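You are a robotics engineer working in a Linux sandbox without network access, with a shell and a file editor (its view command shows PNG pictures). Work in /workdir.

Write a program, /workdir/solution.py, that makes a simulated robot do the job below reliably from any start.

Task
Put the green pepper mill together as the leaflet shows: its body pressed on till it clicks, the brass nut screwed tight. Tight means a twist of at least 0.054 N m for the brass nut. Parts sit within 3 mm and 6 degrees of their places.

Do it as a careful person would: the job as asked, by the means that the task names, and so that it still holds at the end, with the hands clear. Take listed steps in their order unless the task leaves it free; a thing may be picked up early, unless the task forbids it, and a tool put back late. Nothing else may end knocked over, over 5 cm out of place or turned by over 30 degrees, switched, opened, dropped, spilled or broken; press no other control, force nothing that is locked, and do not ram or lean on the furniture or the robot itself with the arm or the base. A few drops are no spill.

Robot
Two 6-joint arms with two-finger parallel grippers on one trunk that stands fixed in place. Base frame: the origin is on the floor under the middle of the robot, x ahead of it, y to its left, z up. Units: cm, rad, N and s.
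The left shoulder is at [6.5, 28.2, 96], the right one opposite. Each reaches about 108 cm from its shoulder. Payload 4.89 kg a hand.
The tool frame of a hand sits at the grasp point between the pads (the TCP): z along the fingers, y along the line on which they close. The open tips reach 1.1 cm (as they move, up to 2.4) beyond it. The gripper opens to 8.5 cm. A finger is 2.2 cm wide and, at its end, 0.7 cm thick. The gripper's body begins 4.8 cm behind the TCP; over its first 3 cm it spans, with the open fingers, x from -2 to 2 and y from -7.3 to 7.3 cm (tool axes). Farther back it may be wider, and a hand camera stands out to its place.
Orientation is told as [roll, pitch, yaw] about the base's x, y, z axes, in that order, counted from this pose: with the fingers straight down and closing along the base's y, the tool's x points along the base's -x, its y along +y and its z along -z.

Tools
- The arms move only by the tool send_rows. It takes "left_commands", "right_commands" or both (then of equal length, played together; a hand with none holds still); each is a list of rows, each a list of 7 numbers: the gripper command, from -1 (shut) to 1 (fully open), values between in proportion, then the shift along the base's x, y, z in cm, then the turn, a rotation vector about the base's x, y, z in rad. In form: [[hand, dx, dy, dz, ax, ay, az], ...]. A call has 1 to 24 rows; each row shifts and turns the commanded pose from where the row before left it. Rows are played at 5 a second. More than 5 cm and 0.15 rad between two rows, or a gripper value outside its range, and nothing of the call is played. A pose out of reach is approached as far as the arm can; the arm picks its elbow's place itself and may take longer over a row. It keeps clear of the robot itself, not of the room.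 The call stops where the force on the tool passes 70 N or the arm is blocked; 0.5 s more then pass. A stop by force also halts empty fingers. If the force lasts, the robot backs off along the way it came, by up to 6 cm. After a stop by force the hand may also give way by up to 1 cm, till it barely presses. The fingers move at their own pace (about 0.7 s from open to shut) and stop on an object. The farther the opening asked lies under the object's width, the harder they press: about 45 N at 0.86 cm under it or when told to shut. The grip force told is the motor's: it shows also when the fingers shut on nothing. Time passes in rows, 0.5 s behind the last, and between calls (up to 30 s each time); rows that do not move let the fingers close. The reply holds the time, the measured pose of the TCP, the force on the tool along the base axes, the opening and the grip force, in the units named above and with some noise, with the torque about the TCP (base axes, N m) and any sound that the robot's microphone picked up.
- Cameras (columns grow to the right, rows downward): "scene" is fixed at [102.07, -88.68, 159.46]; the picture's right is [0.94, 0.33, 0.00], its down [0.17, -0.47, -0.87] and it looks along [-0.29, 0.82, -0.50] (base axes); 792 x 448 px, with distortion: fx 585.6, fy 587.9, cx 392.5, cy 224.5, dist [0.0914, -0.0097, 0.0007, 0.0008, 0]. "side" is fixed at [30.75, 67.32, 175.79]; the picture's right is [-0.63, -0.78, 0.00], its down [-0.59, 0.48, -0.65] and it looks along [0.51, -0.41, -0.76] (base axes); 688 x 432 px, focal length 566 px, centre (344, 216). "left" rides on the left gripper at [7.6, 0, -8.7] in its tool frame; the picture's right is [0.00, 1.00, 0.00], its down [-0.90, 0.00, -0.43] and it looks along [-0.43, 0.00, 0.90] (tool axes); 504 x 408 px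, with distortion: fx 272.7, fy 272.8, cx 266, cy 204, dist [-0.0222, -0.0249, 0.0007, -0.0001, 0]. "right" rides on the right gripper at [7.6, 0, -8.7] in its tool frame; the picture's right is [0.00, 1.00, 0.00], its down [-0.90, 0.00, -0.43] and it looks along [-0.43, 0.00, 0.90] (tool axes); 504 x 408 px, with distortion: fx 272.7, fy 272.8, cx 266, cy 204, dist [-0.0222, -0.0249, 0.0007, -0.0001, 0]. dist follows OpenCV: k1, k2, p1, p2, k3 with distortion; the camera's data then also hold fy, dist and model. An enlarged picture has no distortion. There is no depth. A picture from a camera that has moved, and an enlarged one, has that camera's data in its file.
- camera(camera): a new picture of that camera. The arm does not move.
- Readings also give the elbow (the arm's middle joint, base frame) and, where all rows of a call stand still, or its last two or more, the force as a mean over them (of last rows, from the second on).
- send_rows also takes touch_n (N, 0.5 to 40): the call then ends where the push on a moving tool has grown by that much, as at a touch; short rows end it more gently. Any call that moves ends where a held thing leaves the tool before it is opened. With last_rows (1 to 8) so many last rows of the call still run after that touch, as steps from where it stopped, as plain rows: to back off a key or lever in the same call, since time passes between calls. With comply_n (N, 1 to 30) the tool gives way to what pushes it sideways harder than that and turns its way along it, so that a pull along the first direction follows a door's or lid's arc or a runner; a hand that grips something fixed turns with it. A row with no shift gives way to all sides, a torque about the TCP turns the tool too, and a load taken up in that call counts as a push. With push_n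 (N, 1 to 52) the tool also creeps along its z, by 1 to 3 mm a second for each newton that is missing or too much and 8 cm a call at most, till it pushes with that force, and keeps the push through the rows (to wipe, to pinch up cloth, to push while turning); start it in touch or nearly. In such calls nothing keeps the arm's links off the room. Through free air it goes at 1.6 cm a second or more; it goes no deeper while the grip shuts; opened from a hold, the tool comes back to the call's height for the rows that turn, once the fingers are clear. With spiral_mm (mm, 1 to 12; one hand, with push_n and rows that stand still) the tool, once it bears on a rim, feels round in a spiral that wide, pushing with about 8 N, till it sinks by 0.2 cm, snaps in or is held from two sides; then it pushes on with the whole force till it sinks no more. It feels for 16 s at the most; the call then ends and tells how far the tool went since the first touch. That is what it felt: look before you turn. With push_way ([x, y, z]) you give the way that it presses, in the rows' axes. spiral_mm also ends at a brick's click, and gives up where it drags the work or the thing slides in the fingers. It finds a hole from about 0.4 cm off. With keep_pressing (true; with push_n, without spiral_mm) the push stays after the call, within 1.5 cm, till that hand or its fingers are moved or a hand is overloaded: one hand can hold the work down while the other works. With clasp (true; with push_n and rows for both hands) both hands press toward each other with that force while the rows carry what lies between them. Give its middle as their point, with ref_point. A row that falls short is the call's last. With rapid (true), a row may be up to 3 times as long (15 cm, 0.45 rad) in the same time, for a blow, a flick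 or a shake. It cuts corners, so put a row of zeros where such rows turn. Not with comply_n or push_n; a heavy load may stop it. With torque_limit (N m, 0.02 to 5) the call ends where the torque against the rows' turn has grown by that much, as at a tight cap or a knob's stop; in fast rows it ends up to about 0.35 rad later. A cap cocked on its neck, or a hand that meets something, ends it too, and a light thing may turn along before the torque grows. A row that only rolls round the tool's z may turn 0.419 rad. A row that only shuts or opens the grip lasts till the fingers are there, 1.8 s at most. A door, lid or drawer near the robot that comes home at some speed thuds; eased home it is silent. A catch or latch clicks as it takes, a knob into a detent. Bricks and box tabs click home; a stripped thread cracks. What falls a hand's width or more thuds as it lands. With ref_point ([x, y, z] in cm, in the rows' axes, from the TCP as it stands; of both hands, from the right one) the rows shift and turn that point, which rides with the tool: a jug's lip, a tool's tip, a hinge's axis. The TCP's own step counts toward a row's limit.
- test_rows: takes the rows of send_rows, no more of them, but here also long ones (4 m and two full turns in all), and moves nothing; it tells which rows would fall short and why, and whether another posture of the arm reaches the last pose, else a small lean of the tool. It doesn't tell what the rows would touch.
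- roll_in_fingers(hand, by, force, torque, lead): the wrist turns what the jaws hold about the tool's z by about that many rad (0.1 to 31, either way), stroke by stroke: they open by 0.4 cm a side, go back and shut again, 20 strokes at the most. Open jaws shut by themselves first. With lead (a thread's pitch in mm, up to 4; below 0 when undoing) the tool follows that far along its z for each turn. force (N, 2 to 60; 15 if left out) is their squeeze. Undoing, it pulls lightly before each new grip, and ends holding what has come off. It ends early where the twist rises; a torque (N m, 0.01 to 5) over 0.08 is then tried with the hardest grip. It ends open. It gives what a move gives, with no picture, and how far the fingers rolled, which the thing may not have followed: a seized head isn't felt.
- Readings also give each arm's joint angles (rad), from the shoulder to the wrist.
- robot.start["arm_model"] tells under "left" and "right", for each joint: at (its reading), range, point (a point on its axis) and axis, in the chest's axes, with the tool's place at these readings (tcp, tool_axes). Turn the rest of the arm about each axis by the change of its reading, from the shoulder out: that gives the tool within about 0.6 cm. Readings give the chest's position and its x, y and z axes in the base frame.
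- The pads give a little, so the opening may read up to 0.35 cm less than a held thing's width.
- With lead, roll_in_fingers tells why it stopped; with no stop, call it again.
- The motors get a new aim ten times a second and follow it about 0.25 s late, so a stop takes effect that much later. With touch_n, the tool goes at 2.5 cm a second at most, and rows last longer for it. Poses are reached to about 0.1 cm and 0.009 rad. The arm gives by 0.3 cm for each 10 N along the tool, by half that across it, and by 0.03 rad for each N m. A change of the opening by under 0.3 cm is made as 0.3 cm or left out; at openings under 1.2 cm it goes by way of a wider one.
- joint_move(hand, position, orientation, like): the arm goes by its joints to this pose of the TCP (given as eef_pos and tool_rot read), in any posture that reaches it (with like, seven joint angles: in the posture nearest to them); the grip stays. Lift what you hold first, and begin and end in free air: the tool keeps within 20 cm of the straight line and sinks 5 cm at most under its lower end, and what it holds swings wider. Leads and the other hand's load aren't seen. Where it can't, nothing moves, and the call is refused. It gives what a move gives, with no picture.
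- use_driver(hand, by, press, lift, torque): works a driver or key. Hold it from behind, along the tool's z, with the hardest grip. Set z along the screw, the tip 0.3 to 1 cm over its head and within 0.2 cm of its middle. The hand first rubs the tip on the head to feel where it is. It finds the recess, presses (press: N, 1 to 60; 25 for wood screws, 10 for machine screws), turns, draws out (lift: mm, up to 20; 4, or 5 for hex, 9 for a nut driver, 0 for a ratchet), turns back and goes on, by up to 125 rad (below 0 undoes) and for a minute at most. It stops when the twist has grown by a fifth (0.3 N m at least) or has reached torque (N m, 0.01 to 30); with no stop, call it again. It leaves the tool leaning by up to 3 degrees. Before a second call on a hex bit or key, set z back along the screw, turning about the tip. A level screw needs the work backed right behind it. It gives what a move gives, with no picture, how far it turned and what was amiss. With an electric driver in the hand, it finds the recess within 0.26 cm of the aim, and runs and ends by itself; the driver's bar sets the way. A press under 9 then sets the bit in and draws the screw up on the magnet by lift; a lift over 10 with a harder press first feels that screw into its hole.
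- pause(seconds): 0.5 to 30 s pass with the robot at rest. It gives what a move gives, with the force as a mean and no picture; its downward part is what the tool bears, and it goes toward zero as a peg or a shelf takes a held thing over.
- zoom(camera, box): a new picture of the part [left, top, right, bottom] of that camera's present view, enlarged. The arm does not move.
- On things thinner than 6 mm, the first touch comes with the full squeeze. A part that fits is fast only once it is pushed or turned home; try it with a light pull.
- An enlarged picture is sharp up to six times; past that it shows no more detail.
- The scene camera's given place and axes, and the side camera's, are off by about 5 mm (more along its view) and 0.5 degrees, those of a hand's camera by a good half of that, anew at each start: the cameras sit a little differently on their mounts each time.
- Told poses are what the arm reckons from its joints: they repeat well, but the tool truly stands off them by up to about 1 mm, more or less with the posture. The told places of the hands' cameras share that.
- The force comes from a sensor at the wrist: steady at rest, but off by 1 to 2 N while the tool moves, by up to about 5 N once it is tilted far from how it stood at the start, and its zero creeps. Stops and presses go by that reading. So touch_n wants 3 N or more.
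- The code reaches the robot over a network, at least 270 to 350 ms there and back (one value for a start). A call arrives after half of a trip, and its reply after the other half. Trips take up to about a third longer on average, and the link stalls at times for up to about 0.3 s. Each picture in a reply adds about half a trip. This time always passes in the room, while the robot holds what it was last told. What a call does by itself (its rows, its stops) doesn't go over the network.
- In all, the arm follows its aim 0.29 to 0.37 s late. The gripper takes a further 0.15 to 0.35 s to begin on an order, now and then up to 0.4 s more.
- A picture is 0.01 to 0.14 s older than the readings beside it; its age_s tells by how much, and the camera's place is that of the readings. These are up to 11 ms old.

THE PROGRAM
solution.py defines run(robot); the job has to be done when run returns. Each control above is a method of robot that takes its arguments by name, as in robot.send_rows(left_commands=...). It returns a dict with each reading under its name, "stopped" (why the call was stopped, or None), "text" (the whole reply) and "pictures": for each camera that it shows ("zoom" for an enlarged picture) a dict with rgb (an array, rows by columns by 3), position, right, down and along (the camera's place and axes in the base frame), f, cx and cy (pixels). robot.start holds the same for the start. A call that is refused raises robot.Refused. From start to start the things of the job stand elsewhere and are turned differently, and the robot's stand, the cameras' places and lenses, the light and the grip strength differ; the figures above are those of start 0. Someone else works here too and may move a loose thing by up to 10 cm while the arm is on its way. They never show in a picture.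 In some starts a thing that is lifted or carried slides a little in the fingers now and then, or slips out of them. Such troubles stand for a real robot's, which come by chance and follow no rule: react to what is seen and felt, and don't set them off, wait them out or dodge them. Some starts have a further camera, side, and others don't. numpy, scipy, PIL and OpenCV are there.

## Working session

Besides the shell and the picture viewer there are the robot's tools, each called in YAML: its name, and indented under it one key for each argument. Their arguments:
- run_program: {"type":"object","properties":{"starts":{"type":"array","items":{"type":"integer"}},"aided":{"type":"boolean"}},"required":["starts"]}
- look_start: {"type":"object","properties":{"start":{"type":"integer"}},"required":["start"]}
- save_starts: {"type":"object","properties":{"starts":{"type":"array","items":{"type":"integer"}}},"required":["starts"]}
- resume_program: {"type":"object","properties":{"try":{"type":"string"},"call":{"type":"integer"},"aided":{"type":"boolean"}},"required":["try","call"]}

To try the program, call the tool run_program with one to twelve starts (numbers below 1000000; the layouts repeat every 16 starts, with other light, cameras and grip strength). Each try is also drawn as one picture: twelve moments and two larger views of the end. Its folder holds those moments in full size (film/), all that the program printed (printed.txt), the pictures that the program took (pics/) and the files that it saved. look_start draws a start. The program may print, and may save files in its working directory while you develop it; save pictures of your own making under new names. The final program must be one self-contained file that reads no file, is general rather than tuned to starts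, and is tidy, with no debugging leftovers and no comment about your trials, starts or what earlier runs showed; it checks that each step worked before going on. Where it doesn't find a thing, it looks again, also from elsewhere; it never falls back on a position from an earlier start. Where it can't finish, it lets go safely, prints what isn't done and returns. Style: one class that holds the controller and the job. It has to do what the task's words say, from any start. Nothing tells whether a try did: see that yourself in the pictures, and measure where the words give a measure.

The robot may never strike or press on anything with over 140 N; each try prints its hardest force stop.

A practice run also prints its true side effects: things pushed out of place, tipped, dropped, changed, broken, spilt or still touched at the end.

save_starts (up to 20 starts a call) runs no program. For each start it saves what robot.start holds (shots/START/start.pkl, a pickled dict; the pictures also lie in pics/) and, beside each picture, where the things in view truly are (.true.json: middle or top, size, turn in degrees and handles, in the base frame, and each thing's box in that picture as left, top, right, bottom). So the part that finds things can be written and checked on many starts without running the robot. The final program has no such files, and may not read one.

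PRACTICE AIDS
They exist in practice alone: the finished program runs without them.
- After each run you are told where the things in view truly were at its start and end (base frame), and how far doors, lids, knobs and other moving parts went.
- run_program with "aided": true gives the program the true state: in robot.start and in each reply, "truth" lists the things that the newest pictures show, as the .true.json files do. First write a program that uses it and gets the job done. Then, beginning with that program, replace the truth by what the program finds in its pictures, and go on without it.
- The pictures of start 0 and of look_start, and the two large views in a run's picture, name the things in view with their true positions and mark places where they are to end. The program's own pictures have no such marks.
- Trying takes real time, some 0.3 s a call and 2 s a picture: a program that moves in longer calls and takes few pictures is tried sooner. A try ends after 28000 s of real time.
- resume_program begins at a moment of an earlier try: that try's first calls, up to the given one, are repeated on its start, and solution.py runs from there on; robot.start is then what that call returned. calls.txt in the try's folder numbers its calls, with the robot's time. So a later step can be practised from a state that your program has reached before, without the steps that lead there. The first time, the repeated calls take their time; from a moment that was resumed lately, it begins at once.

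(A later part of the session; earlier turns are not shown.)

run_program:
  starts: [48,49,50,54,56,58]
  aided: true

```text
start 48: the program ran to its end; ended at 830 s after 344 calls; force stops 0; side effects: none; picture: runs/033_start48/film.png
truly, at the start (base frame, cm): mill foot middle [82.5, 7.3, 91.3], turned -104.0 degrees; mill shaft middle [90.5, -10.0, 99.7], turned -90.0 degrees; grinding ring middle [87.2, 19.5, 90.9], turned -161.0 degrees; mill spring middle [81.2, -18.9, 91.2], turned -92.0 degrees; shaft guide middle [71.6, 19.5, 91.3], turned 53.0 degrees; green mill top middle [72.6, 3.8, 92.2], turned 130.0 degrees; green mill body middle [78.8, -9.2, 92.7], turned 110.0 degrees; brass nut middle [83.5, 0.8, 90.8], turned 7.0 degrees
truly, at the end (base frame, cm): mill foot middle [74.0, 12.4, 91.3], turned 76.0 degrees; mill shaft middle [74.0, 12.4, 99.6], turned -60.0 degrees; grinding ring middle [72.4, -11.6, 90.9], turned -120.0 degrees; mill spring middle [81.2, -18.9, 91.2], turned -92.0 degrees; shaft guide middle [71.6, 19.5, 91.3], turned 53.0 degrees; green mill top middle [72.6, 3.8, 92.2], turned 130.0 degrees; green mill body middle [78.8, -9.2, 92.7], turned 110.0 degrees; brass nut middle [83.5, 0.8, 90.8], turned 7.0 degrees
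truly, parts that move: salt mill head turns from 0 (shut) to 360 (open) degrees: 0 at the start, 0 to 0 on the way, 0 at the end; salt mill nut turns from 0 (shut) to 180 (open) degrees: 0 at the start, 0 to 0 on the way, 0 at the end; kitchen scale tare button slides from 0 (shut) to 2 (open) mm: -0 at the start, -0 to -0 on the way, -0 at the end; kettle switch turns from 0 (shut) to 14 (open) degrees: 0 at the start, 0 to 0 on the way, 0 at the end
Trouble: TEST DROP.
Trouble: the ring stays 0.5 cm above its seat.
Trouble: the ring stays 0.5 cm above its seat.
Trouble: no hand can get at the ring.
Trouble: no hand can get at the ring.
Trouble: no hand can get at the ring.
Not done: put on the ring, put on the spring, put on the body, press the body home, put on the guide, put on the top, put on the nut, tighten the nut.

start 49: the program ran to its end; ended at 1007 s after 466 calls; force stops 0; side effects: pressed on worktop with the arm or base; picture: runs/033_start49/film.png
truly, at the start (base frame, cm): mill foot middle [71.3, 0.0, 91.3], turned -156.0 degrees; mill shaft middle [75.5, -10.0, 99.7], turned -90.0 degrees; grinding ring middle [73.6, -17.8, 90.9], turned -76.0 degrees; mill spring middle [64.6, -3.7, 91.2], turned -131.0 degrees; shaft guide middle [61.8, -9.8, 91.3], turned 154.0 degrees; green mill top middle [72.0, 11.0, 92.2], turned -32.0 degrees; green mill body middle [56.5, 17.5, 92.7], turned -53.0 degrees; brass nut middle [60.1, -16.7, 90.8], turned -128.0 degrees; leaflet middle [65.2, 46.9, 103.3], turned -88.0 degrees; dish cloth middle [66.7, -33.2, 90.1], its own corners [[54.6, -20.8, 90.3], [54.1, -44.4, 90.1], [78.0, -45.1, 90.1], [78.5, -21.4, 90.1]], 100% lying open; shaft rack middle [75.5, -10.0, 90.9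], turned -90.0 degrees
truly, at the end (base frame, cm): mill foot middle [71.3, -0.1, 91.3], turned -157.0 degrees; mill shaft middle [71.3, -0.1, 99.6], turned -73.0 degrees; grinding ring middle [71.3, -0.1, 92.5], turned -110.0 degrees; mill spring middle [71.3, -0.1, 94.4], turned 95.0 degrees; shaft guide middle [71.3, -0.1, 102.9], turned -102.0 degrees; green mill top middle [71.3, -0.1, 105.3], turned -72.0 degrees; green mill body middle [71.3, -0.1, 97.2], turned 108.0 degrees; brass nut middle [71.3, -0.1, 108.3], turned -111.0 degrees; leaflet middle [65.2, 46.9, 103.3], turned -88.0 degrees; dish cloth middle [66.7, -33.2, 90.1], its own corners [[54.6, -20.8, 90.3], [54.1, -44.4, 90.1], [78.0, -45.1, 90.1], [78.5, -21.4, 90.1]], 100% lying open
truly, parts that move: salt mill nut turns from 0 (shut) to 180 (open) degrees: 0 at the start, 0 to 0 on the way, 0 at the end; salt mill head turns from 0 (shut) to 360 (open) degrees: 0 at the start, 0 to 0 on the way, 0 at the end; kitchen scale tare button slides from 0 (shut) to 2 (open) mm: -0 at the start, -0 to -0 on the way, -0 at the end; kettle switch turns from 0 (shut) to 14 (open) degrees: 0 at the start, 0 to 0 on the way, 0 at the end
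Trouble: the ring slipped out of the fingers.
Trouble: TEST DROP.
Trouble: TEST DROP.
Trouble: the guide isn't where it was.
Trouble: the right arm can't go there.

start 50: the program ran to its end; ended at 1240 s after 554 calls; force stops 0; side effects: none; picture: runs/033_start50/film.png
truly, at the start (base frame, cm): mill foot middle [81.8, 5.8, 91.3], turned -6.0 degrees; mill shaft middle [85.5, -5.0, 99.7], turned -90.0 degrees; grinding ring middle [65.0, 17.0, 90.9], turned 167.0 degrees; mill spring middle [75.0, -0.5, 91.2], turned 56.0 degrees; shaft guide middle [68.1, -4.2, 91.3], turned -24.0 degrees; green mill top middle [74.2, 15.2, 92.2], turned -161.0 degrees; green mill body middle [67.1, 5.8, 92.7], turned 168.0 degrees; brass nut middle [84.5, 23.0, 90.8], turned -151.0 degrees
truly, at the end (base frame, cm): mill foot middle [69.8, 22.8, 91.3], turned -36.0 degrees; mill shaft middle [69.8, 22.8, 99.6], turned -59.0 degrees; grinding ring middle [69.8, 22.8, 92.5], turned 122.0 degrees; mill spring middle [69.8, 22.8, 94.4], turned -126.0 degrees; shaft guide middle [69.8, 22.8, 102.9], turned 62.0 degrees; green mill top middle [69.9, 22.8, 105.3], turned -148.0 degrees; green mill body middle [69.8, 22.8, 97.2], turned -10.0 degrees; brass nut middle [69.8, 22.8, 108.3], turned -147.0 degrees
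truly, parts that move: salt mill head turns from 0 (shut) to 360 (open) degrees: 0 at the start, 0 to 0 on the way, 0 at the end; salt mill nut turns from 0 (shut) to 180 (open) degrees: 0 at the start, 0 to 0 on the way, 0 at the end; kettle switch turns from 0 (shut) to 14 (open) degrees: 0 at the start, 0 to 0 on the way, 0 at the end; kitchen scale tare button slides from 0 (shut) to 2 (open) mm: -0 at the start, -0 to -0 on the way, -0 at the end
Trouble: TEST DROP.
Trouble: the spring isn't where it was.
Trouble: TEST DROP.
Trouble: TEST DROP.
Trouble: the top isn't where it was.

start 54: the program ran to its end; ended at 377 s after 199 calls; force stops 0; side effects: none; picture: runs/033_start54/film.png
truly, at the start (base frame, cm): mill foot middle [72.0, 0.1, 91.3], turned 135.0 degrees; mill shaft middle [80.1, -12.1, 99.7], turned -82.0 degrees; grinding ring middle [68.9, -13.5, 90.9], turned -106.0 degrees; mill spring middle [65.0, 3.1, 91.2], turned -152.0 degrees; shaft guide middle [63.2, -7.1, 91.3], turned 58.0 degrees; green mill top middle [69.9, 9.9, 92.2], turned -93.0 degrees; green mill body middle [77.8, 14.2, 92.7], turned 89.0 degrees; brass nut middle [63.1, 16.4, 90.8], turned -13.0 degrees; leaflet middle [73.0, 44.0, 103.3], turned -90.0 degrees
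truly, at the end (base frame, cm): mill foot middle [72.0, 0.1, 91.3], turned 135.0 degrees; mill shaft middle [61.0, -1.7, 90.3], turned -97.0 degrees; grinding ring middle [68.9, -13.5, 90.9], turned -106.0 degrees; mill spring middle [65.0, 3.1, 91.2], turned -152.0 degrees; shaft guide middle [63.2, -7.1, 91.3], turned 58.0 degrees; green mill top middle [69.9, 9.9, 92.2], turned -93.0 degrees; green mill body middle [77.8, 14.2, 92.7], turned 89.0 degrees; brass nut middle [63.1, 16.4, 90.8], turned -13.0 degrees
truly, parts that move: salt mill nut turns from 0 (shut) to 180 (open) degrees: 0 at the start, 0 to 0 on the way, 0 at the end; salt mill head turns from 0 (shut) to 360 (open) degrees: 0 at the start, 0 to 0 on the way, 0 at the end; kitchen scale tare button slides from 0 (shut) to 2 (open) mm: -0 at the start, -0 to -0 on the way, -0 at the end; kettle switch turns from 0 (shut) to 14 (open) degrees: 0 at the start, 0 to 0 on the way, 0 at the end
Trouble: TEST DROP.
Trouble: the shaft can't be seen.
Trouble: the shaft can't be seen.
Trouble: the shaft can't be seen.
Trouble: the shaft can't be seen.
Not done: put on the shaft, put on the ring, put on the spring, put on the body, press the body home, put on the guide, put on the top, put on the nut, tighten the nut.

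start 56: the program ran to its end; ended at 1125 s after 405 calls; force stops 0; side effects: none; picture: runs/033_start56/film.png
truly, at the start (base frame, cm): mill foot middle [71.6, -1.1, 91.3], turned -163.0 degrees; mill shaft middle [73.1, -16.7, 99.7], turned -56.0 degrees; grinding ring middle [60.9, -20.9, 90.9], turned 143.0 degrees; mill spring middle [64.0, 3.8, 91.2], turned -34.0 degrees; shaft guide middle [57.7, 12.9, 91.3], turned -180.0 degrees; green mill top middle [65.8, 11.7, 92.2], turned 38.0 degrees; green mill body middle [74.4, 10.5, 95.6], turned -88.0 degrees; brass nut middle [64.1, -9.6, 90.8], turned -144.0 degrees; leaflet middle [66.6, 38.8, 103.3], turned -87.0 degrees; shaft rack middle [73.1, -16.7, 90.9], turned -56.0 degrees; dish cloth middle [66.7, -38.2, 90.1], its own corners [[54.6, -25.8, 90.3], [54.1, -49.5, 90.1], [78.0, -50.1, 90.1], [78.5, -26.4, 90.1]], 100% lying open; salt mill nut middle [93.0, 34.0, 108.4], turned to 0.0 degrees (shut 0.0, open 180.0); salt mill head middle [93.0, 34.0, 105.2], turned to 0.0 degrees (shut 0.0, open 360.0)
truly, at the end (base frame, cm): mill foot middle [71.7, -0.4, 91.3], turned -172.0 degrees; mill shaft middle [71.7, -0.3, 99.6], turned -49.0 degrees; grinding ring middle [61.2, -17.6, 90.9], turned -120.0 degrees; mill spring middle [64.0, 3.8, 91.2], turned -34.0 degrees; shaft guide middle [57.7, 12.9, 91.3], turned -180.0 degrees; green mill top middle [65.8, 11.7, 92.2], turned 38.0 degrees; green mill body middle [74.4, 10.5, 95.6], turned -88.0 degrees; brass nut middle [64.1, -9.6, 90.8], turned -144.0 degrees; leaflet middle [66.6, 38.8, 103.3], turned -87.0 degrees; dish cloth middle [66.7, -38.2, 90.1], its own corners [[54.6, -25.8, 90.3], [54.1, -49.5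, 90.1], [78.0, -50.1, 90.1], [78.5, -26.4, 90.1]], 100% lying open
truly, parts that move: salt mill nut turns from 0 (shut) to 180 (open) degrees: 0 at the start, 0 to 0 on the way, 0 at the end; salt mill head turns from 0 (shut) to 360 (open) degrees: 0 at the start, 0 to 0 on the way, 0 at the end; kitchen scale tare button slides from 0 (shut) to 2 (open) mm: -0 at the start, -0 to -0 on the way, -0 at the end; kettle switch turns from 0 (shut) to 14 (open) degrees: 0 at the start, 0 to 0 on the way, 0 at the end
Trouble: TEST DROP.
Trouble: the ring stays 0.5 cm above its seat.
Trouble: the ring stays 0.6 cm above its seat.
Trouble: the ring slipped out of the fingers.
Trouble: the right hand finds no place to look from.
Trouble: the ring stays 0.5 cm above its seat.
Trouble: the ring stays 0.5 cm above its seat.
Not done: put on the ring, put on the spring, put on the body, press the body home, put on the guide, put on the top, put on the nut, tighten the nut.

start 58: the program ran to its end; ended at 1180 s after 496 calls; force stops 0; side effects: none; picture: runs/033_start58/film.png
truly, at the start (base frame, cm): mill foot middle [63.8, -3.9, 91.3], turned 6.0 degrees; mill shaft middle [79.4, -3.7, 99.7], turned -109.0 degrees; grinding ring middle [62.1, 15.1, 90.9], turned 112.0 degrees; mill spring middle [66.5, -18.5, 91.2], turned 66.0 degrees; shaft guide middle [64.1, 3.9, 91.3], turned 87.0 degrees; green mill top middle [71.9, 13.9, 92.2], turned 121.0 degrees; green mill body middle [80.0, 14.0, 95.6], turned -90.0 degrees; brass nut middle [74.1, 5.2, 90.8], turned -17.0 degrees; leaflet middle [71.4, 42.8, 103.3], turned -88.0 degrees; dish cloth middle [71.7, -33.2, 90.1], its own corners [[59.6, -20.8, 90.3], [59.1, -44.4, 90.1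], [83.0, -45.1, 90.1], [83.5, -21.4, 90.1]], 100% lying open; shaft rack middle [79.4, -3.7, 90.9], turned -109.0 degrees
truly, at the end (base frame, cm): mill foot middle [64.0, -3.4, 91.3], turned -14.0 degrees; mill shaft middle [64.0, -3.4, 99.6], turned -138.0 degrees; grinding ring middle [63.9, -3.4, 92.5], turned -63.0 degrees; mill spring middle [64.0, -3.4, 94.4], turned 79.0 degrees; shaft guide middle [69.2, 10.3, 91.4], turned -145.0 degrees; green mill top middle [71.9, 13.9, 92.2], turned 121.0 degrees; green mill body middle [64.0, -3.4, 97.2], turned -154.0 degrees; brass nut middle [74.1, 5.2, 90.8], turned -17.0 degrees; leaflet middle [71.4, 42.8, 103.3], turned -88.0 degrees
truly, parts that move: salt mill nut turns from 0 (shut) to 180 (open) degrees: 0 at the start, 0 to 0 on the way, 0 at the end; salt mill head turns from 0 (shut) to 360 (open) degrees: 0 at the start, 0 to 0 on the way, 0 at the end
Trouble: TEST DROP.
Trouble: the ring stays 0.5 cm above its seat.
Trouble: the ring stays 0.5 cm above its seat.
Trouble: TEST DROP.
Trouble: the right hand finds no place to look from.
Trouble: no hand can get at the guide.
Trouble: no hand can get at the guide.
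Trouble: no hand can get at the guide.
Not done: put on the guide, put on the top, put on the nut, tighten the nut.
```

```bash
cd /workdir; echo 48; grep -E "identify ring|pick ring|TEST" runs/033_start48/dbg.txt | cut -c1-110; echo 56;  grep -E "identify ring|pick ring|TEST" runs/033_start56/dbg.txt | cut -c1-110; echo 58; grep -E "identify (ring|guide)|pick (ring|guide)|TEST" runs/033_start58/dbg.txt | cut -c1-110; echo 54; grep -E "identify shaft" runs/033_start54/dbg.txt | head -3| cut -c1-110; echo 49; grep -E "DROPS|pick|Trouble|stopped|site" runs/033_start49/dbg.txt | cut -c1-120 | sed 's/  */ /g'
```

```text
48
[32|52] identify ring True #17+1 [0.82 0.82 0.46] err[-0.02  0.    0.15] lean 0/0
[88|158] pick ring right tilt 42 world 42 [86.8  18.85 93.62]
Trouble: TEST DROP.
[124|221] identify ring True #51+1 [0.9  0.41 0.17] err[-0.16  0.04  0.13] lean 90/90
[126|221] pick ring left tilt 90 world 0 [84.14  9.43 92.97]
[153|274] pick ring right tilt 50 world 40 [84.57  7.58 92.87]
[302|711] identify ring True #100+2 [0.73 0.73 0.53] err[-0.05  0.05  0.06] lean 180/180
[321|757] identify ring True #113+1 [0.74 0.74] err[-0.15  0.11  0.08] lean 180/180
[341|806] identify ring True #125+1 [0.73 0.73] err[-0.08  0.04  0.07] lean 180/180
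56
[32|53] identify ring True #18+1 [0.82 0.82 0.47] err[0.07 0.08 0.11] lean 0/0
[63|128] pick ring right tilt 42 world 42 [ 60.23 -20.82  93.58]
Trouble: TEST DROP.
[98|192] identify ring True #44+1 [0.63 0.63 0.18] err[ 0.    0.15 -0.02] lean 90/90
[100|192] pick ring right tilt 90 world 0 [61.2  -3.75 92.82]
[123|236] pick ring right tilt 50 world 40 [ 63.68 -17.5   92.85]
[273|700] identify ring True #97+2 [0.49 0.48 0.46] err[ 0.07  0.05 -0.09] lean 6/174
[280|707] pick ring left tilt 50 world 45 [71.04 -1.22 95.54]
58
[36|82] identify guide True #17+3 [0.55 0.53 0.43] err[-0.14 -0.05  0.24] lean 0/0
[39|95] identify ring True #20+1 [0.78 0.78 0.43] err[-0.07 -0.05  0.09] lean 0/0
[71|156] pick ring right tilt 42 world 42 [61.38 14.67 93.56]
Trouble: TEST DROP.
[107|229] identify guide True #45+1 [0.69 0.69] err[-0.37 -0.12  0.23] lean 0/0
[108|229] identify ring True #46+1 [0.62 0.62 0.18] err[-0.29 -0.06  0.1 ] lean 90/90
[110|229] pick ring right tilt 90 world 0 [ 67.31 -11.06  92.93]
[134|272] pick ring right tilt 50 world 40 [ 74.77 -11.54  92.88]
[275|709] identify guide True #94+1 [0.63 0.63] err[-0.11 -0.05  0.28] lean 0/0
[280|720] identify ring True #95+3 [0.71 0.71 0.5 ] err[-0.07 -0.05  0.04] lean 180/180
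[282|720] pick ring right tilt 140 world 40 [ 70.9  -12.22  92.94]
[305|766] pick ring right tilt 50 world 40 [ 75.04 -11.66  92.78]
[407|967] pick guide left tilt 20 world 20 [63.99  3.95 94.65]
Trouble: TEST DROP.
[458|1074] identify guide True #155+2 [0.53 0.5  0.35] err[-0.17 -0.18  0.38] lean 138/139
[475|1110] identify guide True #165+2 [0.58 0.58 0.57] err[-0.46 -0.26  0.44] lean 138/139
[494|1164] identify guide True #175+3 [0.55 0.55 0.53] err[-0.27 -0.2   0.51] lean 138/139
54
[26|49] identify shaft True #12+1 [0.62 0.62 0.62] err[-0.11  0.19  0.11] lean 0/0
[68|142] identify shaft False #29+2 [0.1  0.08 0.08] true [61.0, -1.7, 90.3]
[89|177] identify shaft False #43+1 [0.08 0.08 0.08] true [61.0, -1.7, 90.3]
49
DROPS {'spring': (70, 3), 'body': (70, 7), 'top': (80, 4.5)}
 site [71.19 -0.11 90.25] risk 12.8 edge 52.75
[34|53] pick shaft right tilt 40 world 40 [ 74.54 -10.05 98.96]
[64|120] pick ring right tilt 42 world 42 [ 73.37 -18.59 93.72]
 stopped send_rows stopped in row 3 (right hand): the held thing left the tool; the commanded pose is now the measu
Trouble: the ring slipped out of the fingers.
[99|173] pick ring right tilt 50 world 50 [ 71.09 -17.68 93.49]
[130|234] pick spring right tilt 42 world 42 [63.82 -4.17 93.4 ]
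Trouble: TEST DROP.
[165|293] pick spring left tilt 50 world 40 [62.78 -0.7 92.92]
[191|355] pick body left tilt 60 world 31 [56.97 16.84 93.3 ]
Trouble: TEST DROP.
[225|411] pick body left tilt 72 world 24 [63.57 6.02 93.46]
 stopped send_rows stopped in row 4 (left hand): the arm was blocked (forearm on something outside); the commanded 
 stopped send_rows stopped in row 5 (left hand): the arm was blocked (forearm on something outside); the commanded 
 stopped send_rows stopped in row 4 (left hand): the arm was blocked (forearm on something outside); the commanded 
 stopped send_rows stopped in row 4 (left hand): the arm was blocked (forearm on something outside); the commanded 
 stopped send_rows stopped in row 4 (left hand): the arm was blocked (forearm on something outside); the commanded 
 stopped send_rows stopped in row 5 (left hand): the arm was blocked (forearm on something outside); the commanded 
 stopped send_rows stopped in row 6 (left hand): the arm was blocked (forearm on something outside); the commanded 
 stopped send_rows stopped in row 4 (left hand): the held thing left the tool; the commanded pose is now the measur
[297|551] pick guide left tilt 0 world 0 [61.55 -9.63 94.39]
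Trouble: the guide isn't where it was.
[324|593] pick guide right tilt 0 world 0 [ 65.16 -15.68 94.33]
[355|648] pick top right tilt 0 world 0 [71.8 11.11 93.11]
Trouble: the right arm can't go there.
[400|724] pick nut right tilt 20 world 20 [ 59.76 -16.45 93.35]
 stopped roll_in_fingers the twist at the wrist rose to the torque asked for
```

```bash
cd /workdir && ls && wc -l src/* && cat build.sh
```

```text
build.sh
dev
pics
runs
shots
solution.py
src
start0
summ.py
   22 src/a_head.py
   56 src/a_shapes.py
  182 src/b_geom.py
  120 src/c_cam.py
  175 src/d_fit.py
  152 src/e_find.py
  164 src/e_grasp.py
  173 src/f_job.py
  106 src/g_move.py
  285 src/h_look.py
  335 src/i_steps.py
 1770 total
#!/bin/bash
cd /workdir; cat src/[a-z]_*.py > solution.py
[ "$1" = dev ] && cat dev/addon.py >> solution.py
python -c "import ast;ast.parse(open('/workdir/solution.py').read())" && wc -l solution.py
```

```bash
cd /workdir && cat src/a_head* src/a_shapes* src/b_geom* src/c_cam*
```

```text
"""Assembles the pepper mill: foot, shaft, ring, spring, body, guide, top, nut.

Lengths are in cm. A pose is a 4 x 4 matrix in the base frame. A part's own
frame has its origin in the middle of its underside and z along its axis.
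"""
import functools
import itertools

import cv2
import numpy as np
from scipy import ndimage
from scipy.optimize import least_squares
from scipy.sparse.csgraph import dijkstra
from scipy.spatial.transform import Rotation

SIDE = {"left": 1, "right": -1}
OTHER = {"left": "right", "right": "left"}
UP = np.array([0.0, 0.0, 1.0])
DOWNWARD = np.diag([-1.0, 1.0, -1.0, 1.0])
FULL_OPENING = 8.5
PAD_HALF_WIDTH = 1.1

# Half-sections of the parts: corners (radius, height, whether the corner shows as a line).
PROFILE = {
    "foot": [(1.6, 0, 0), (3.1, 0, 1), (3.1, 0.2, 1), (3.1, 1.48, 1), (3.0, 1.6, 1), (2.25, 1.6, 0), (2.25, 2.5, 1),
             (2.14, 2.6, 1), (1.94, 2.6, 1), (1.84, 2.5, 1), (1.84, 1.6, 0), (1.48, 1.6, 1)],
    "shaft": [(0, 0, 0), (0.3, 0, 0), (0.3, 1.1, 0), (1.1, 1.1, 1), (0.72, 2.7, 1), (0.32, 2.7, 0), (0.32, 16.5, 0),
              (0.2, 16.9, 0), (0.2, 17.9, 0), (0.12, 18, 0), (0, 18, 0)],
    "ring": [(1.33, 0, 1), (1.79, 0, 1), (1.8, 1.8, 1), (1.04, 1.8, 1), (0.94, 1.6, 1)],
    "spring": [(0, 0, 0), (0.69, 0, 0), (0.69, 2.4, 0), (0, 2.4, 0)],
    "body": [(2.34, 0, 1), (2.76, 0, 1), (2.86, 0.9, 0), (2.79, 1.8, 0), (2.29, 3.8, 0), (2.08, 5.8, 0), (2.09, 7, 0),
             (2.28, 8.8, 0), (2.59, 10.3, 0), (2.6, 10.9, 0), (2.45, 11.2, 1), (1.56, 11.2, 1), (1.49, 11.06, 1),
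             (1.45, 3.0, 0), (2.3, 1.2, 0)],
    "guide": [(0.64, 0, 1), (1.29, 0, 0), (1.45, 0.15, 0), (1.45, 1.2, 0), (1.9, 1.2, 1), (1.9, 1.5, 1), (0.9, 1.5, 0),
              (0.9, 2.4, 1), (0.8, 2.5, 1), (0.47, 2.5, 1)],
    "top": [(0, 0, 0), (2.33, 0, 1), (2.35, 0.14, 1), (1.99, 0.53, 0), (2.51, 1.4, 0), (2.76, 2.43, 0), (2.57, 3.3, 0),
            (1.85, 4.08, 0), (0.9, 4.37, 0), (0, 4.4, 0)],
    "nut": [(0, 0, 0), (1.07, 0, 1), (1.09, 1.23, 0), (0.8, 1.6, 1), (0, 1.6, 0)],
}

# Edges of the fully open pads, in the tool frame.
PAD_LINES = [[(x0, s * y0, z0), (x1, s * y1, z1)] for s in (-1, 1) for (x0, y0, z0), (x1, y1, z1) in (
    ((-1.1, 4.26, -2.62), (-1.1, 4.26, 0.4)), ((1.1, 4.41, -2.62), (1.1, 4.41, 0.4)),
    ((1.1, 4.92, -2.62), (1.1, 4.92, 0.4)), ((-1.1, 4.28, -2.62), (-1.1, 4.42, -2.62)),
    ((1.1, 4.41, -2.62), (-1.1, 4.41, -2.62)), ((1.0, 4.33, 0.92), (1.0, 4.8, 0.92)))]
HEIGHT = {name: max(corner[1] for corner in profile) for name, profile in PROFILE.items()}
RADIUS = {name: max(corner[0] for corner in profile) for name, profile in PROFILE.items()}

# The leaflet's easel: half its depth and length, its height, and how far behind its middle the top edge lies.
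LEAFLET = (9.65, 21.0, 26.5, 5.6)

# Cylinders (radius, bottom, top) that cover each thing.
BANDS = {name: [(RADIUS[name], 0, HEIGHT[name])] for name in PROFILE}
BANDS.update(foot=[(3.1, 0, 1.6), (2.25, 1.6, 2.6)], shaft=[(1.1, 1.1, 2.7), (0.42, 0, 18)], rack=[(4.6, 0, 1.8)],
             body=[(2.86, 0, 3.2), (2.6, 3.2, 11.2)], guide=[(1.9, 0, 1.5), (0.9, 1.5, 2.5)])

# The leaflet's order, and how high above the counter each part comes to rest (the nut: before it is turned).
SEAT = {"foot": 0.0, "shaft": 0.56, "ring": 1.6, "spring": 3.2, "body": 1.65, "guide": 11.6, "top": 13.1, "nut": 18.0}
ORDER = list(SEAT)[1:]
SHAFT_TIP = SEAT["shaft"] + HEIGHT["shaft"]
SHAFT_IN_RACK = 0.7
SQUARE = (0.3, 2.7, 16.5)

# The spring's underside is dark, so its bright patch lies this much higher than it does.
COIL_SHADE = 0.1

# How wide each part is where it is held.
WIDTH = {"foot": 4.5, "shaft": 0.6, "ring": 3.55, "spring": 1.4, "body": 4.25, "guide": 1.8, "top": 5.45, "nut": 2.15}
SLACK, BACK_OFF = 1.6, 6.0

# Colours as tones (see there) over those of the counter: middle and spread.
COLOUR = {
    "counter": ((0, 0, 0), (0.35, 0.15, 0.1)), "steel": ((0.4, -0.3, -0.15), (0.35, 0.12, 0.08)),
    "white": ((1.0, -0.33, -0.14), (0.3, 0.15, 0.12)), "green": ((0, -1.15, 0.13), (0.6, 0.35, 0.15)),
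    "brass": ((0.15, 0.15, 0.88), (0.6, 0.25, 0.3)), "wood": ((0.53, 0.05, 0.26), (0.25, 0.12, 0.1)),
}
COLOUR_OF = {"foot": "steel", "shaft": "steel", "ring": "white", "spring": "steel", "body": "green",
             "guide": "white", "top": "green", "nut": "brass", "rack": "wood"}

# ------------------------------------------------------------------ geometry

def shift(x=0.0, y=0.0, z=0.0):
    pose = np.eye(4)
    pose[:3, 3] = x, y, z
    return pose


def turn(axis, angle):
    """Pose, or poses, turned about an axis through the origin."""
    angle = np.asarray(angle, float)
    axis = np.eye(3)["xyz".index(axis)] if isinstance(axis, str) else axis
    pose = np.tile(np.eye(4), angle.shape + (1, 1))
    rotation = Rotation.from_rotvec(angle.reshape(-1, 1) * axis).as_matrix()
    pose[..., :3, :3] = rotation.reshape(angle.shape + (3, 3))
    return pose


def mapped(pose, points):
    """Points (n, 3) of a frame, or of several frames, in the frame above."""
    return points @ np.swapaxes(pose[..., :3, :3], -1, -2) + pose[..., None, :3, 3]


def inverted(pose):
    return np.linalg.inv(pose)


def length(vectors):
    return np.linalg.norm(vectors, axis=-1)


def unit(vectors):
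    return vectors / (length(vectors)[..., None] + 1e-12)


def dot(a, b):
    return np.sum(a * b, axis=-1)


def rotation_between(start, end):
    return Rotation.from_matrix(end[..., :3, :3] @ np.swapaxes(start[..., :3, :3], -1, -2)).as_rotvec()


def lean(pose):
    """Angle of a frame's z from the vertical, in degrees."""
    return float(np.degrees(np.arccos(np.clip(pose[2, 2], -1, 1))))


def is_lying(pose):
    return 10 < lean(pose) < 170


def heading(pose):
    return float(np.arctan2(pose[1, 0], pose[0, 0]))


def pointing(tilt, azimuth):
    """The tool tilted from straight down, camera underneath, toward an azimuth (degrees)."""
    return turn("z", np.radians(azimuth)) @ turn("y", -np.radians(tilt)) @ DOWNWARD


def box(pose, half):
    return "box", inverted(pose), np.array(half, float)


def cylinder(pose, radius, bottom, top):
    return "cylinder", inverted(pose @ shift(z=(bottom + top) / 2)), np.array([radius, (top - bottom) / 2])


def wedge(pose, *size):
    return "wedge", inverted(pose), np.array(size)


def distance(points, solid):
    """Signed distance of points from a box, a cylinder or a wedge."""
    kind, to_local, size = solid
    x, y, z = np.moveaxis(points @ to_local[:3, :3].T + to_local[:3, 3], -1, 0)
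    if kind == "cylinder":
        gaps = [np.hypot(x, y) - size[0], abs(z) - size[1]]
    elif kind == "wedge":
        depth, half, height, ridge = size
        slopes = [(s * (x - ridge) * height + (z - height) * (depth - s * ridge)) / np.hypot(depth - s * ridge, height)
                  for s in (-1, 1)]
        gaps = [np.max([*slopes, z - height], axis=0), abs(y) - half]
    else:
        gaps = [abs(x) - size[0], abs(y) - size[1], abs(z) - size[2]]
    outside = np.sqrt(sum(np.maximum(gap, 0) ** 2 for gap in gaps))
    return outside + np.minimum(functools.reduce(np.maximum, gaps), 0)


# ------------------------------------------------------------- arm and hand

SHOULDER = np.array([6.0, 42.0, 96.0])
UPPER_ARM, FOREARM, WRIST_OFFSET, WRIST_LINK, HAND_LENGTH = 42.5, 39.2, 13.4, 10.0, 24.2
ARM_SPHERES, BULKY_SPHERES = 26, 14
JOINT_LEVER = np.array([70.0, 50.0, 40.0, 25.0, 25.0, 12.0])


def arm_plane(swing):
    forward = np.stack([np.cos(swing), np.sin(swing), np.zeros_like(swing)], -1)
    return forward, np.cross(UP, forward)


def joints_for(side, poses):
    """Swing, shoulder, elbow, wrist pitch, wrist yaw and roll; the elbow is 0 out of reach."""
    x, z = poses[..., :3, 0], poses[..., :3, 2]
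    wrist = poses[..., :3, 3] - HAND_LENGTH * z - SHOULDER * [1, side, 1]
    span = np.maximum(length(wrist[..., :2]), WRIST_OFFSET)
    swing = np.arctan2(wrist[..., 1], wrist[..., 0]) + side * np.arcsin(WRIST_OFFSET / span)
    forward, normal = arm_plane(swing)
    link = unit(np.cross(z, normal))
    reach = wrist - WRIST_LINK * link
    out, up = dot(reach, forward), reach[..., 2]
    elbow = np.arccos(np.clip((out ** 2 + up ** 2 - UPPER_ARM ** 2 - FOREARM ** 2) / (2 * UPPER_ARM * FOREARM), -1, 1))
    shoulder = np.arctan2(out, up) - np.arctan2(FOREARM * np.sin(elbow), UPPER_ARM + FOREARM * np.cos(elbow))
    pitch = np.arctan2(-link[..., 2], dot(link, forward))
    yaw = np.arccos(np.clip(-side * dot(z, normal), -1, 1))
    roll = np.arctan2(side * dot(np.cross(z, link), x), -dot(link, x))
    return np.stack([swing, shoulder, elbow, pitch, yaw, roll], -1)


def arm_at(side, joints):
    """The tool's poses and the centres and radii of spheres that cover the arm."""
    swing, shoulder, elbow, pitch, yaw, roll = (joints[..., i, None] for i in range(6))
    forward, normal = arm_plane(swing[..., 0])
    inward = -side * normal
    base = SHOULDER * [1, side, 1]
    knee = base + UPPER_ARM * (np.sin(shoulder) * forward + np.cos(shoulder) * UP)
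    end = knee + FOREARM * (np.sin(shoulder + elbow) * forward + np.cos(shoulder + elbow) * UP)
    link = np.cos(pitch) * forward - np.sin(pitch) * UP
    z = np.cos(yaw) * inward + np.sin(yaw) * np.cross(normal, link)
    x = -np.cos(roll) * link + side * np.sin(roll) * np.cross(z, link)
    corner = end + WRIST_OFFSET * inward
    wrist = corner + WRIST_LINK * link
    poses = np.tile(np.eye(4), joints.shape[:-1] + (1, 1))
    poses[..., :3, :] = np.stack([x, np.cross(z, x), z, wrist + HAND_LENGTH * z], -1)
    spheres = [(knee + (end - knee) * t + 0.7 * inward, 5.2) for t in np.linspace(0.1, 0.9, 9)]
    spheres += [(end + t * inward, 5.5) for t in (-1.5, 2, 6, 10, 13.4)]
    spheres += [(knee + t * inward, 7.0) for t in (2, 8, 14)]
    spheres += [(corner + t * link, 5.3) for t in (-1.5, 3.5, 7, 11)]
    spheres += [(wrist + t * z, 5.2) for t in (-2, 2, 5.5, 9, 12)]
    return poses, np.stack([c for c, _ in spheres], -2), np.array([r for _, r in spheres])


def joint_room(joints):
    """How far a posture stays from joint limits and singularities, scaled like a gap in cm."""
    _, shoulder, elbow, pitch, yaw, roll = np.moveaxis(joints, -1, 0)
    return np.min([10 * (elbow - 0.2), 10 * (2.7 - elbow), 5 * (yaw - 0.35), 5 * (2.75 - yaw),
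                   10 * (2.95 - abs(roll)), 10 * (2.0 - abs(pitch)), 10 * (1.6 - abs(shoulder))], axis=0)


def finger_reach(opening):
    return float(np.interp(opening, [0, 2, 4, 6, 8.5], [2.45, 2.47, 2.3, 1.94, 1.15]))


@functools.lru_cache(None)
def hand_spheres(opening):
    """Rows of x, y, z and radius in the tool frame; the first rows are the bulky parts."""
    tip, half = finger_reach(opening), opening / 2
    spheres = [(x, y, z, 2.3) for x, z in ((7.6, -9.3), (8.0, -10.6), (4.6, -10.5)) for y in (-0.7, 0.7)]
    spheres += [(-4.1, y, z, 2.1) for y in (-0.6, 0.6) for z in (-9.1, -11.2)]
    spheres += [(0, y, -7.0, 2.6) for y in (-3, 0, 3)] + [(0, 0, -10.5, 4.0)]
    for s in (-1, 1):
        spheres += [(x, s * (half + 0.35), tip - z, 0.4) for x in (-0.75, 0, 0.75) for z in (0.4, 1.3, 2.3, 3.3)]
        spheres += [(x, s * (half + y), tip - 0.05, 0.05) for x in (-1.05, 1.05) for y in (0.05, 0.65)]
        for x in (-0.65, 0.65):
            spheres += [(x, s * (half + 0.85), tip - z, 0.75) for z in (1.5, 2.8)]
            spheres += [(x, s * (half + y), tip - z, 1.2) for y, z in ((1.1, 4.6), (2.2, 5.6))]
            spheres += [(x, s * (3.2 + 0.65 * half), -4.8, 1.5), (x, s * (5.0 + 0.27 * half), -7.4, 1.7)]
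    return np.array(spheres, float)


def hand_solids(tool, opening):
    """Boxes for what of the hand may hide things from its own camera."""
    tip, half = finger_reach(opening), opening / 2
    solids = [box(tool @ shift(z=-7.5), (2.1, 7.5, 2.9))]
    for s in (-1, 1):
        solids.append(box(tool @ shift(0, s * (half + 0.37), tip - 1.9), (1.15, 0.42, 1.95)))
        solids.append(box(tool @ shift(0, s * (half + 1.1), tip - 2.6), (1.2, 0.55, 1.9)))
        solids.append(box(tool @ shift(0, s * (half / 2 + 3.2), tip - 5.8), (2.0, 3.7 - half / 2 + 0.5, 2.1)))
    return solids

# ------------------------------------------------------------------ pictures

def camera_pose(picture):
    pose = shift(*picture["position"])
    pose[:3, :3] = Rotation.from_matrix(np.transpose([picture[axis] for axis in ("right", "down", "along")])).as_matrix()
    return pose


def project(view, points):
    """Columns, rows and depths of points in a picture."""
    x, y, z = np.moveaxis((points - view["pose"][:3, 3]) @ view["pose"][:3, :3], -1, 0)
    depth = np.maximum(z, 1e-3)
    return view["cx"] - 0.5 + view["f"] * x / depth, view["cy"] - 0.5 + view["f"] * y / depth, z


def rays(view, columns, rows):
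    x, y = (columns + 0.5 - view["cx"]) / view["f"], (rows + 0.5 - view["cy"]) / view["f"]
    return np.stack([x, y, np.ones_like(x)], -1) @ view["pose"][:3, :3].T


def on_level(view, columns, rows, height):
    """Where the rays of these pixels meet a level plane."""
    eye, way = view["pose"][:3, 3], rays(view, columns, rows)
    return eye + way * ((height - eye[2]) / way[..., 2])[..., None]


def sample(image, columns, rows):
    """Bilinear values at a 2-d array of pixel places; zero outside the picture."""
    return cv2.remap(image, columns.astype(np.float32), rows.astype(np.float32), cv2.INTER_LINEAR)


def blur(image, sigma):
    return cv2.GaussianBlur(image, (0, 0), sigma)


def clear_of_hand(view):
    """1 where the picture shows the room, 0 where it shows the hand that bears the camera."""
    if "clear" not in view:
        clear = np.ones(view["rgb"].shape[:2], np.float32)
        corners = np.array(list(itertools.product((-1, 1), repeat=3)))
        for _, to_local, half in hand_solids(view["tool"], view["opening"]):
            columns, rows, depth = project(view, mapped(inverted(to_local), corners * half))
            outline = np.clip(np.stack([columns, rows], -1)[depth > 0.3], -2e4, 2e4)
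            cv2.fillConvexPoly(clear, cv2.convexHull(outline.astype(np.int32)), 0)
        view["clear"] = cv2.erode(clear, np.ones((9, 9)))
    return view["clear"]


def level_grid(xs, ys, height):
    return np.stack(np.meshgrid(xs, ys, [height], indexing="ij"), -1)[:, :, 0]


def from_above(view, image, grid):
    """An image of a view redrawn on a level grid, and where on the grid it is valid."""
    columns, rows, depth = project(view, grid)
    return sample(image, columns, rows), (sample(clear_of_hand(view), columns, rows) > 0.99) & (depth > 1)


def small_motion(values):
    """The pose for three shifts and a rotation vector."""
    pose = shift(*values[:3])
    pose[:3, :3] = Rotation.from_rotvec(values[3:6]).as_matrix()
    return pose


def grain_matches(views, height, search):
    """Pairs of pixels in two views that show the same speck of the counter."""
    step, half = 0.08, 20
    reach = int(search / step)
    grid = level_grid(np.arange(48, 100, step), np.arange(-36, 36, step), height)
    grains = []
    for view in views:
        grey, valid = from_above(view, np.log(view["rgb"].astype(np.float32).mean(2) + 15), grid)
        grain = np.clip(blur(grey, 1.0) - blur(grey, 7.0), -0.12, 0.12)
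        grains.append((grain, ndimage.minimum_filter(valid, 2 * (half + reach) + 1, mode="constant")))
    matches = []
    for (a, (first, first_valid)), (b, (second, second_valid)) in itertools.combinations(enumerate(grains), 2):
        found = []
        for i, j in np.argwhere((first_valid & second_valid)[::36, ::36]) * 36:
            wide = half + reach
            score = cv2.matchTemplate(second[i - wide:i + wide + 1, j - wide:j + wide + 1],
                                      first[i - half:i + half + 1, j - half:j + half + 1], cv2.TM_CCOEFF_NORMED)
            _, best, _, (v, u) = cv2.minMaxLoc(score)
            if best > 0.55 and 0 < u < 2 * reach and 0 < v < 2 * reach:
                offset = [k - reach + peak_offset(*line) for k, line in
                          ((u, score[u - 1:u + 2, v]), (v, score[u, v - 1:v + 2]))]
                found.append([grid[i, j], grid[i, j] + step * np.array([*offset, 0])])
        if len(found) >= 6:
            found = np.array(found)
            matches.append((a, b, project(views[a], found[:, 0])[:2], project(views[b], found[:, 1])[:2]))
    return matches


def peak_offset(before, peak, after):
    return 0.5 * (before - after) / min(before - 2 * peak + after, -1e-9)


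def calibrate(views, height):
    """The camera's error on its mount, the counter's height, and how many specks agree on them."""
    values = np.array([0, 0, 0, 0, 0, 0, height], float)
    spread = np.array([0.4, 0.4, 0.4, 0.008, 0.008, 0.008, 5.0])
    start = values.copy()

    def moved(values):
        return [dict(view, pose=view["told"] @ small_motion(values)) for view in views]

    def gaps(values):
        now = moved(values)
        return np.concatenate([(on_level(now[a], *first, values[6]) - on_level(now[b], *second, values[6]))[:, :2]
                               for a, b, first, second in matches])

    for search in (1.8, 0.5):
        matches = grain_matches(moved(values), values[6], search)
        if not matches:
            return np.eye(4), height, 0
        for scale in (0.3, 0.05):
            values = least_squares(lambda v: np.append(gaps(v), 0.03 * (v - start) / spread), values,
                                   loss="cauchy", f_scale=scale, x_scale=spread).x
    return small_motion(values), values[6], int(np.sum(length(gaps(values)) < 0.1))
```

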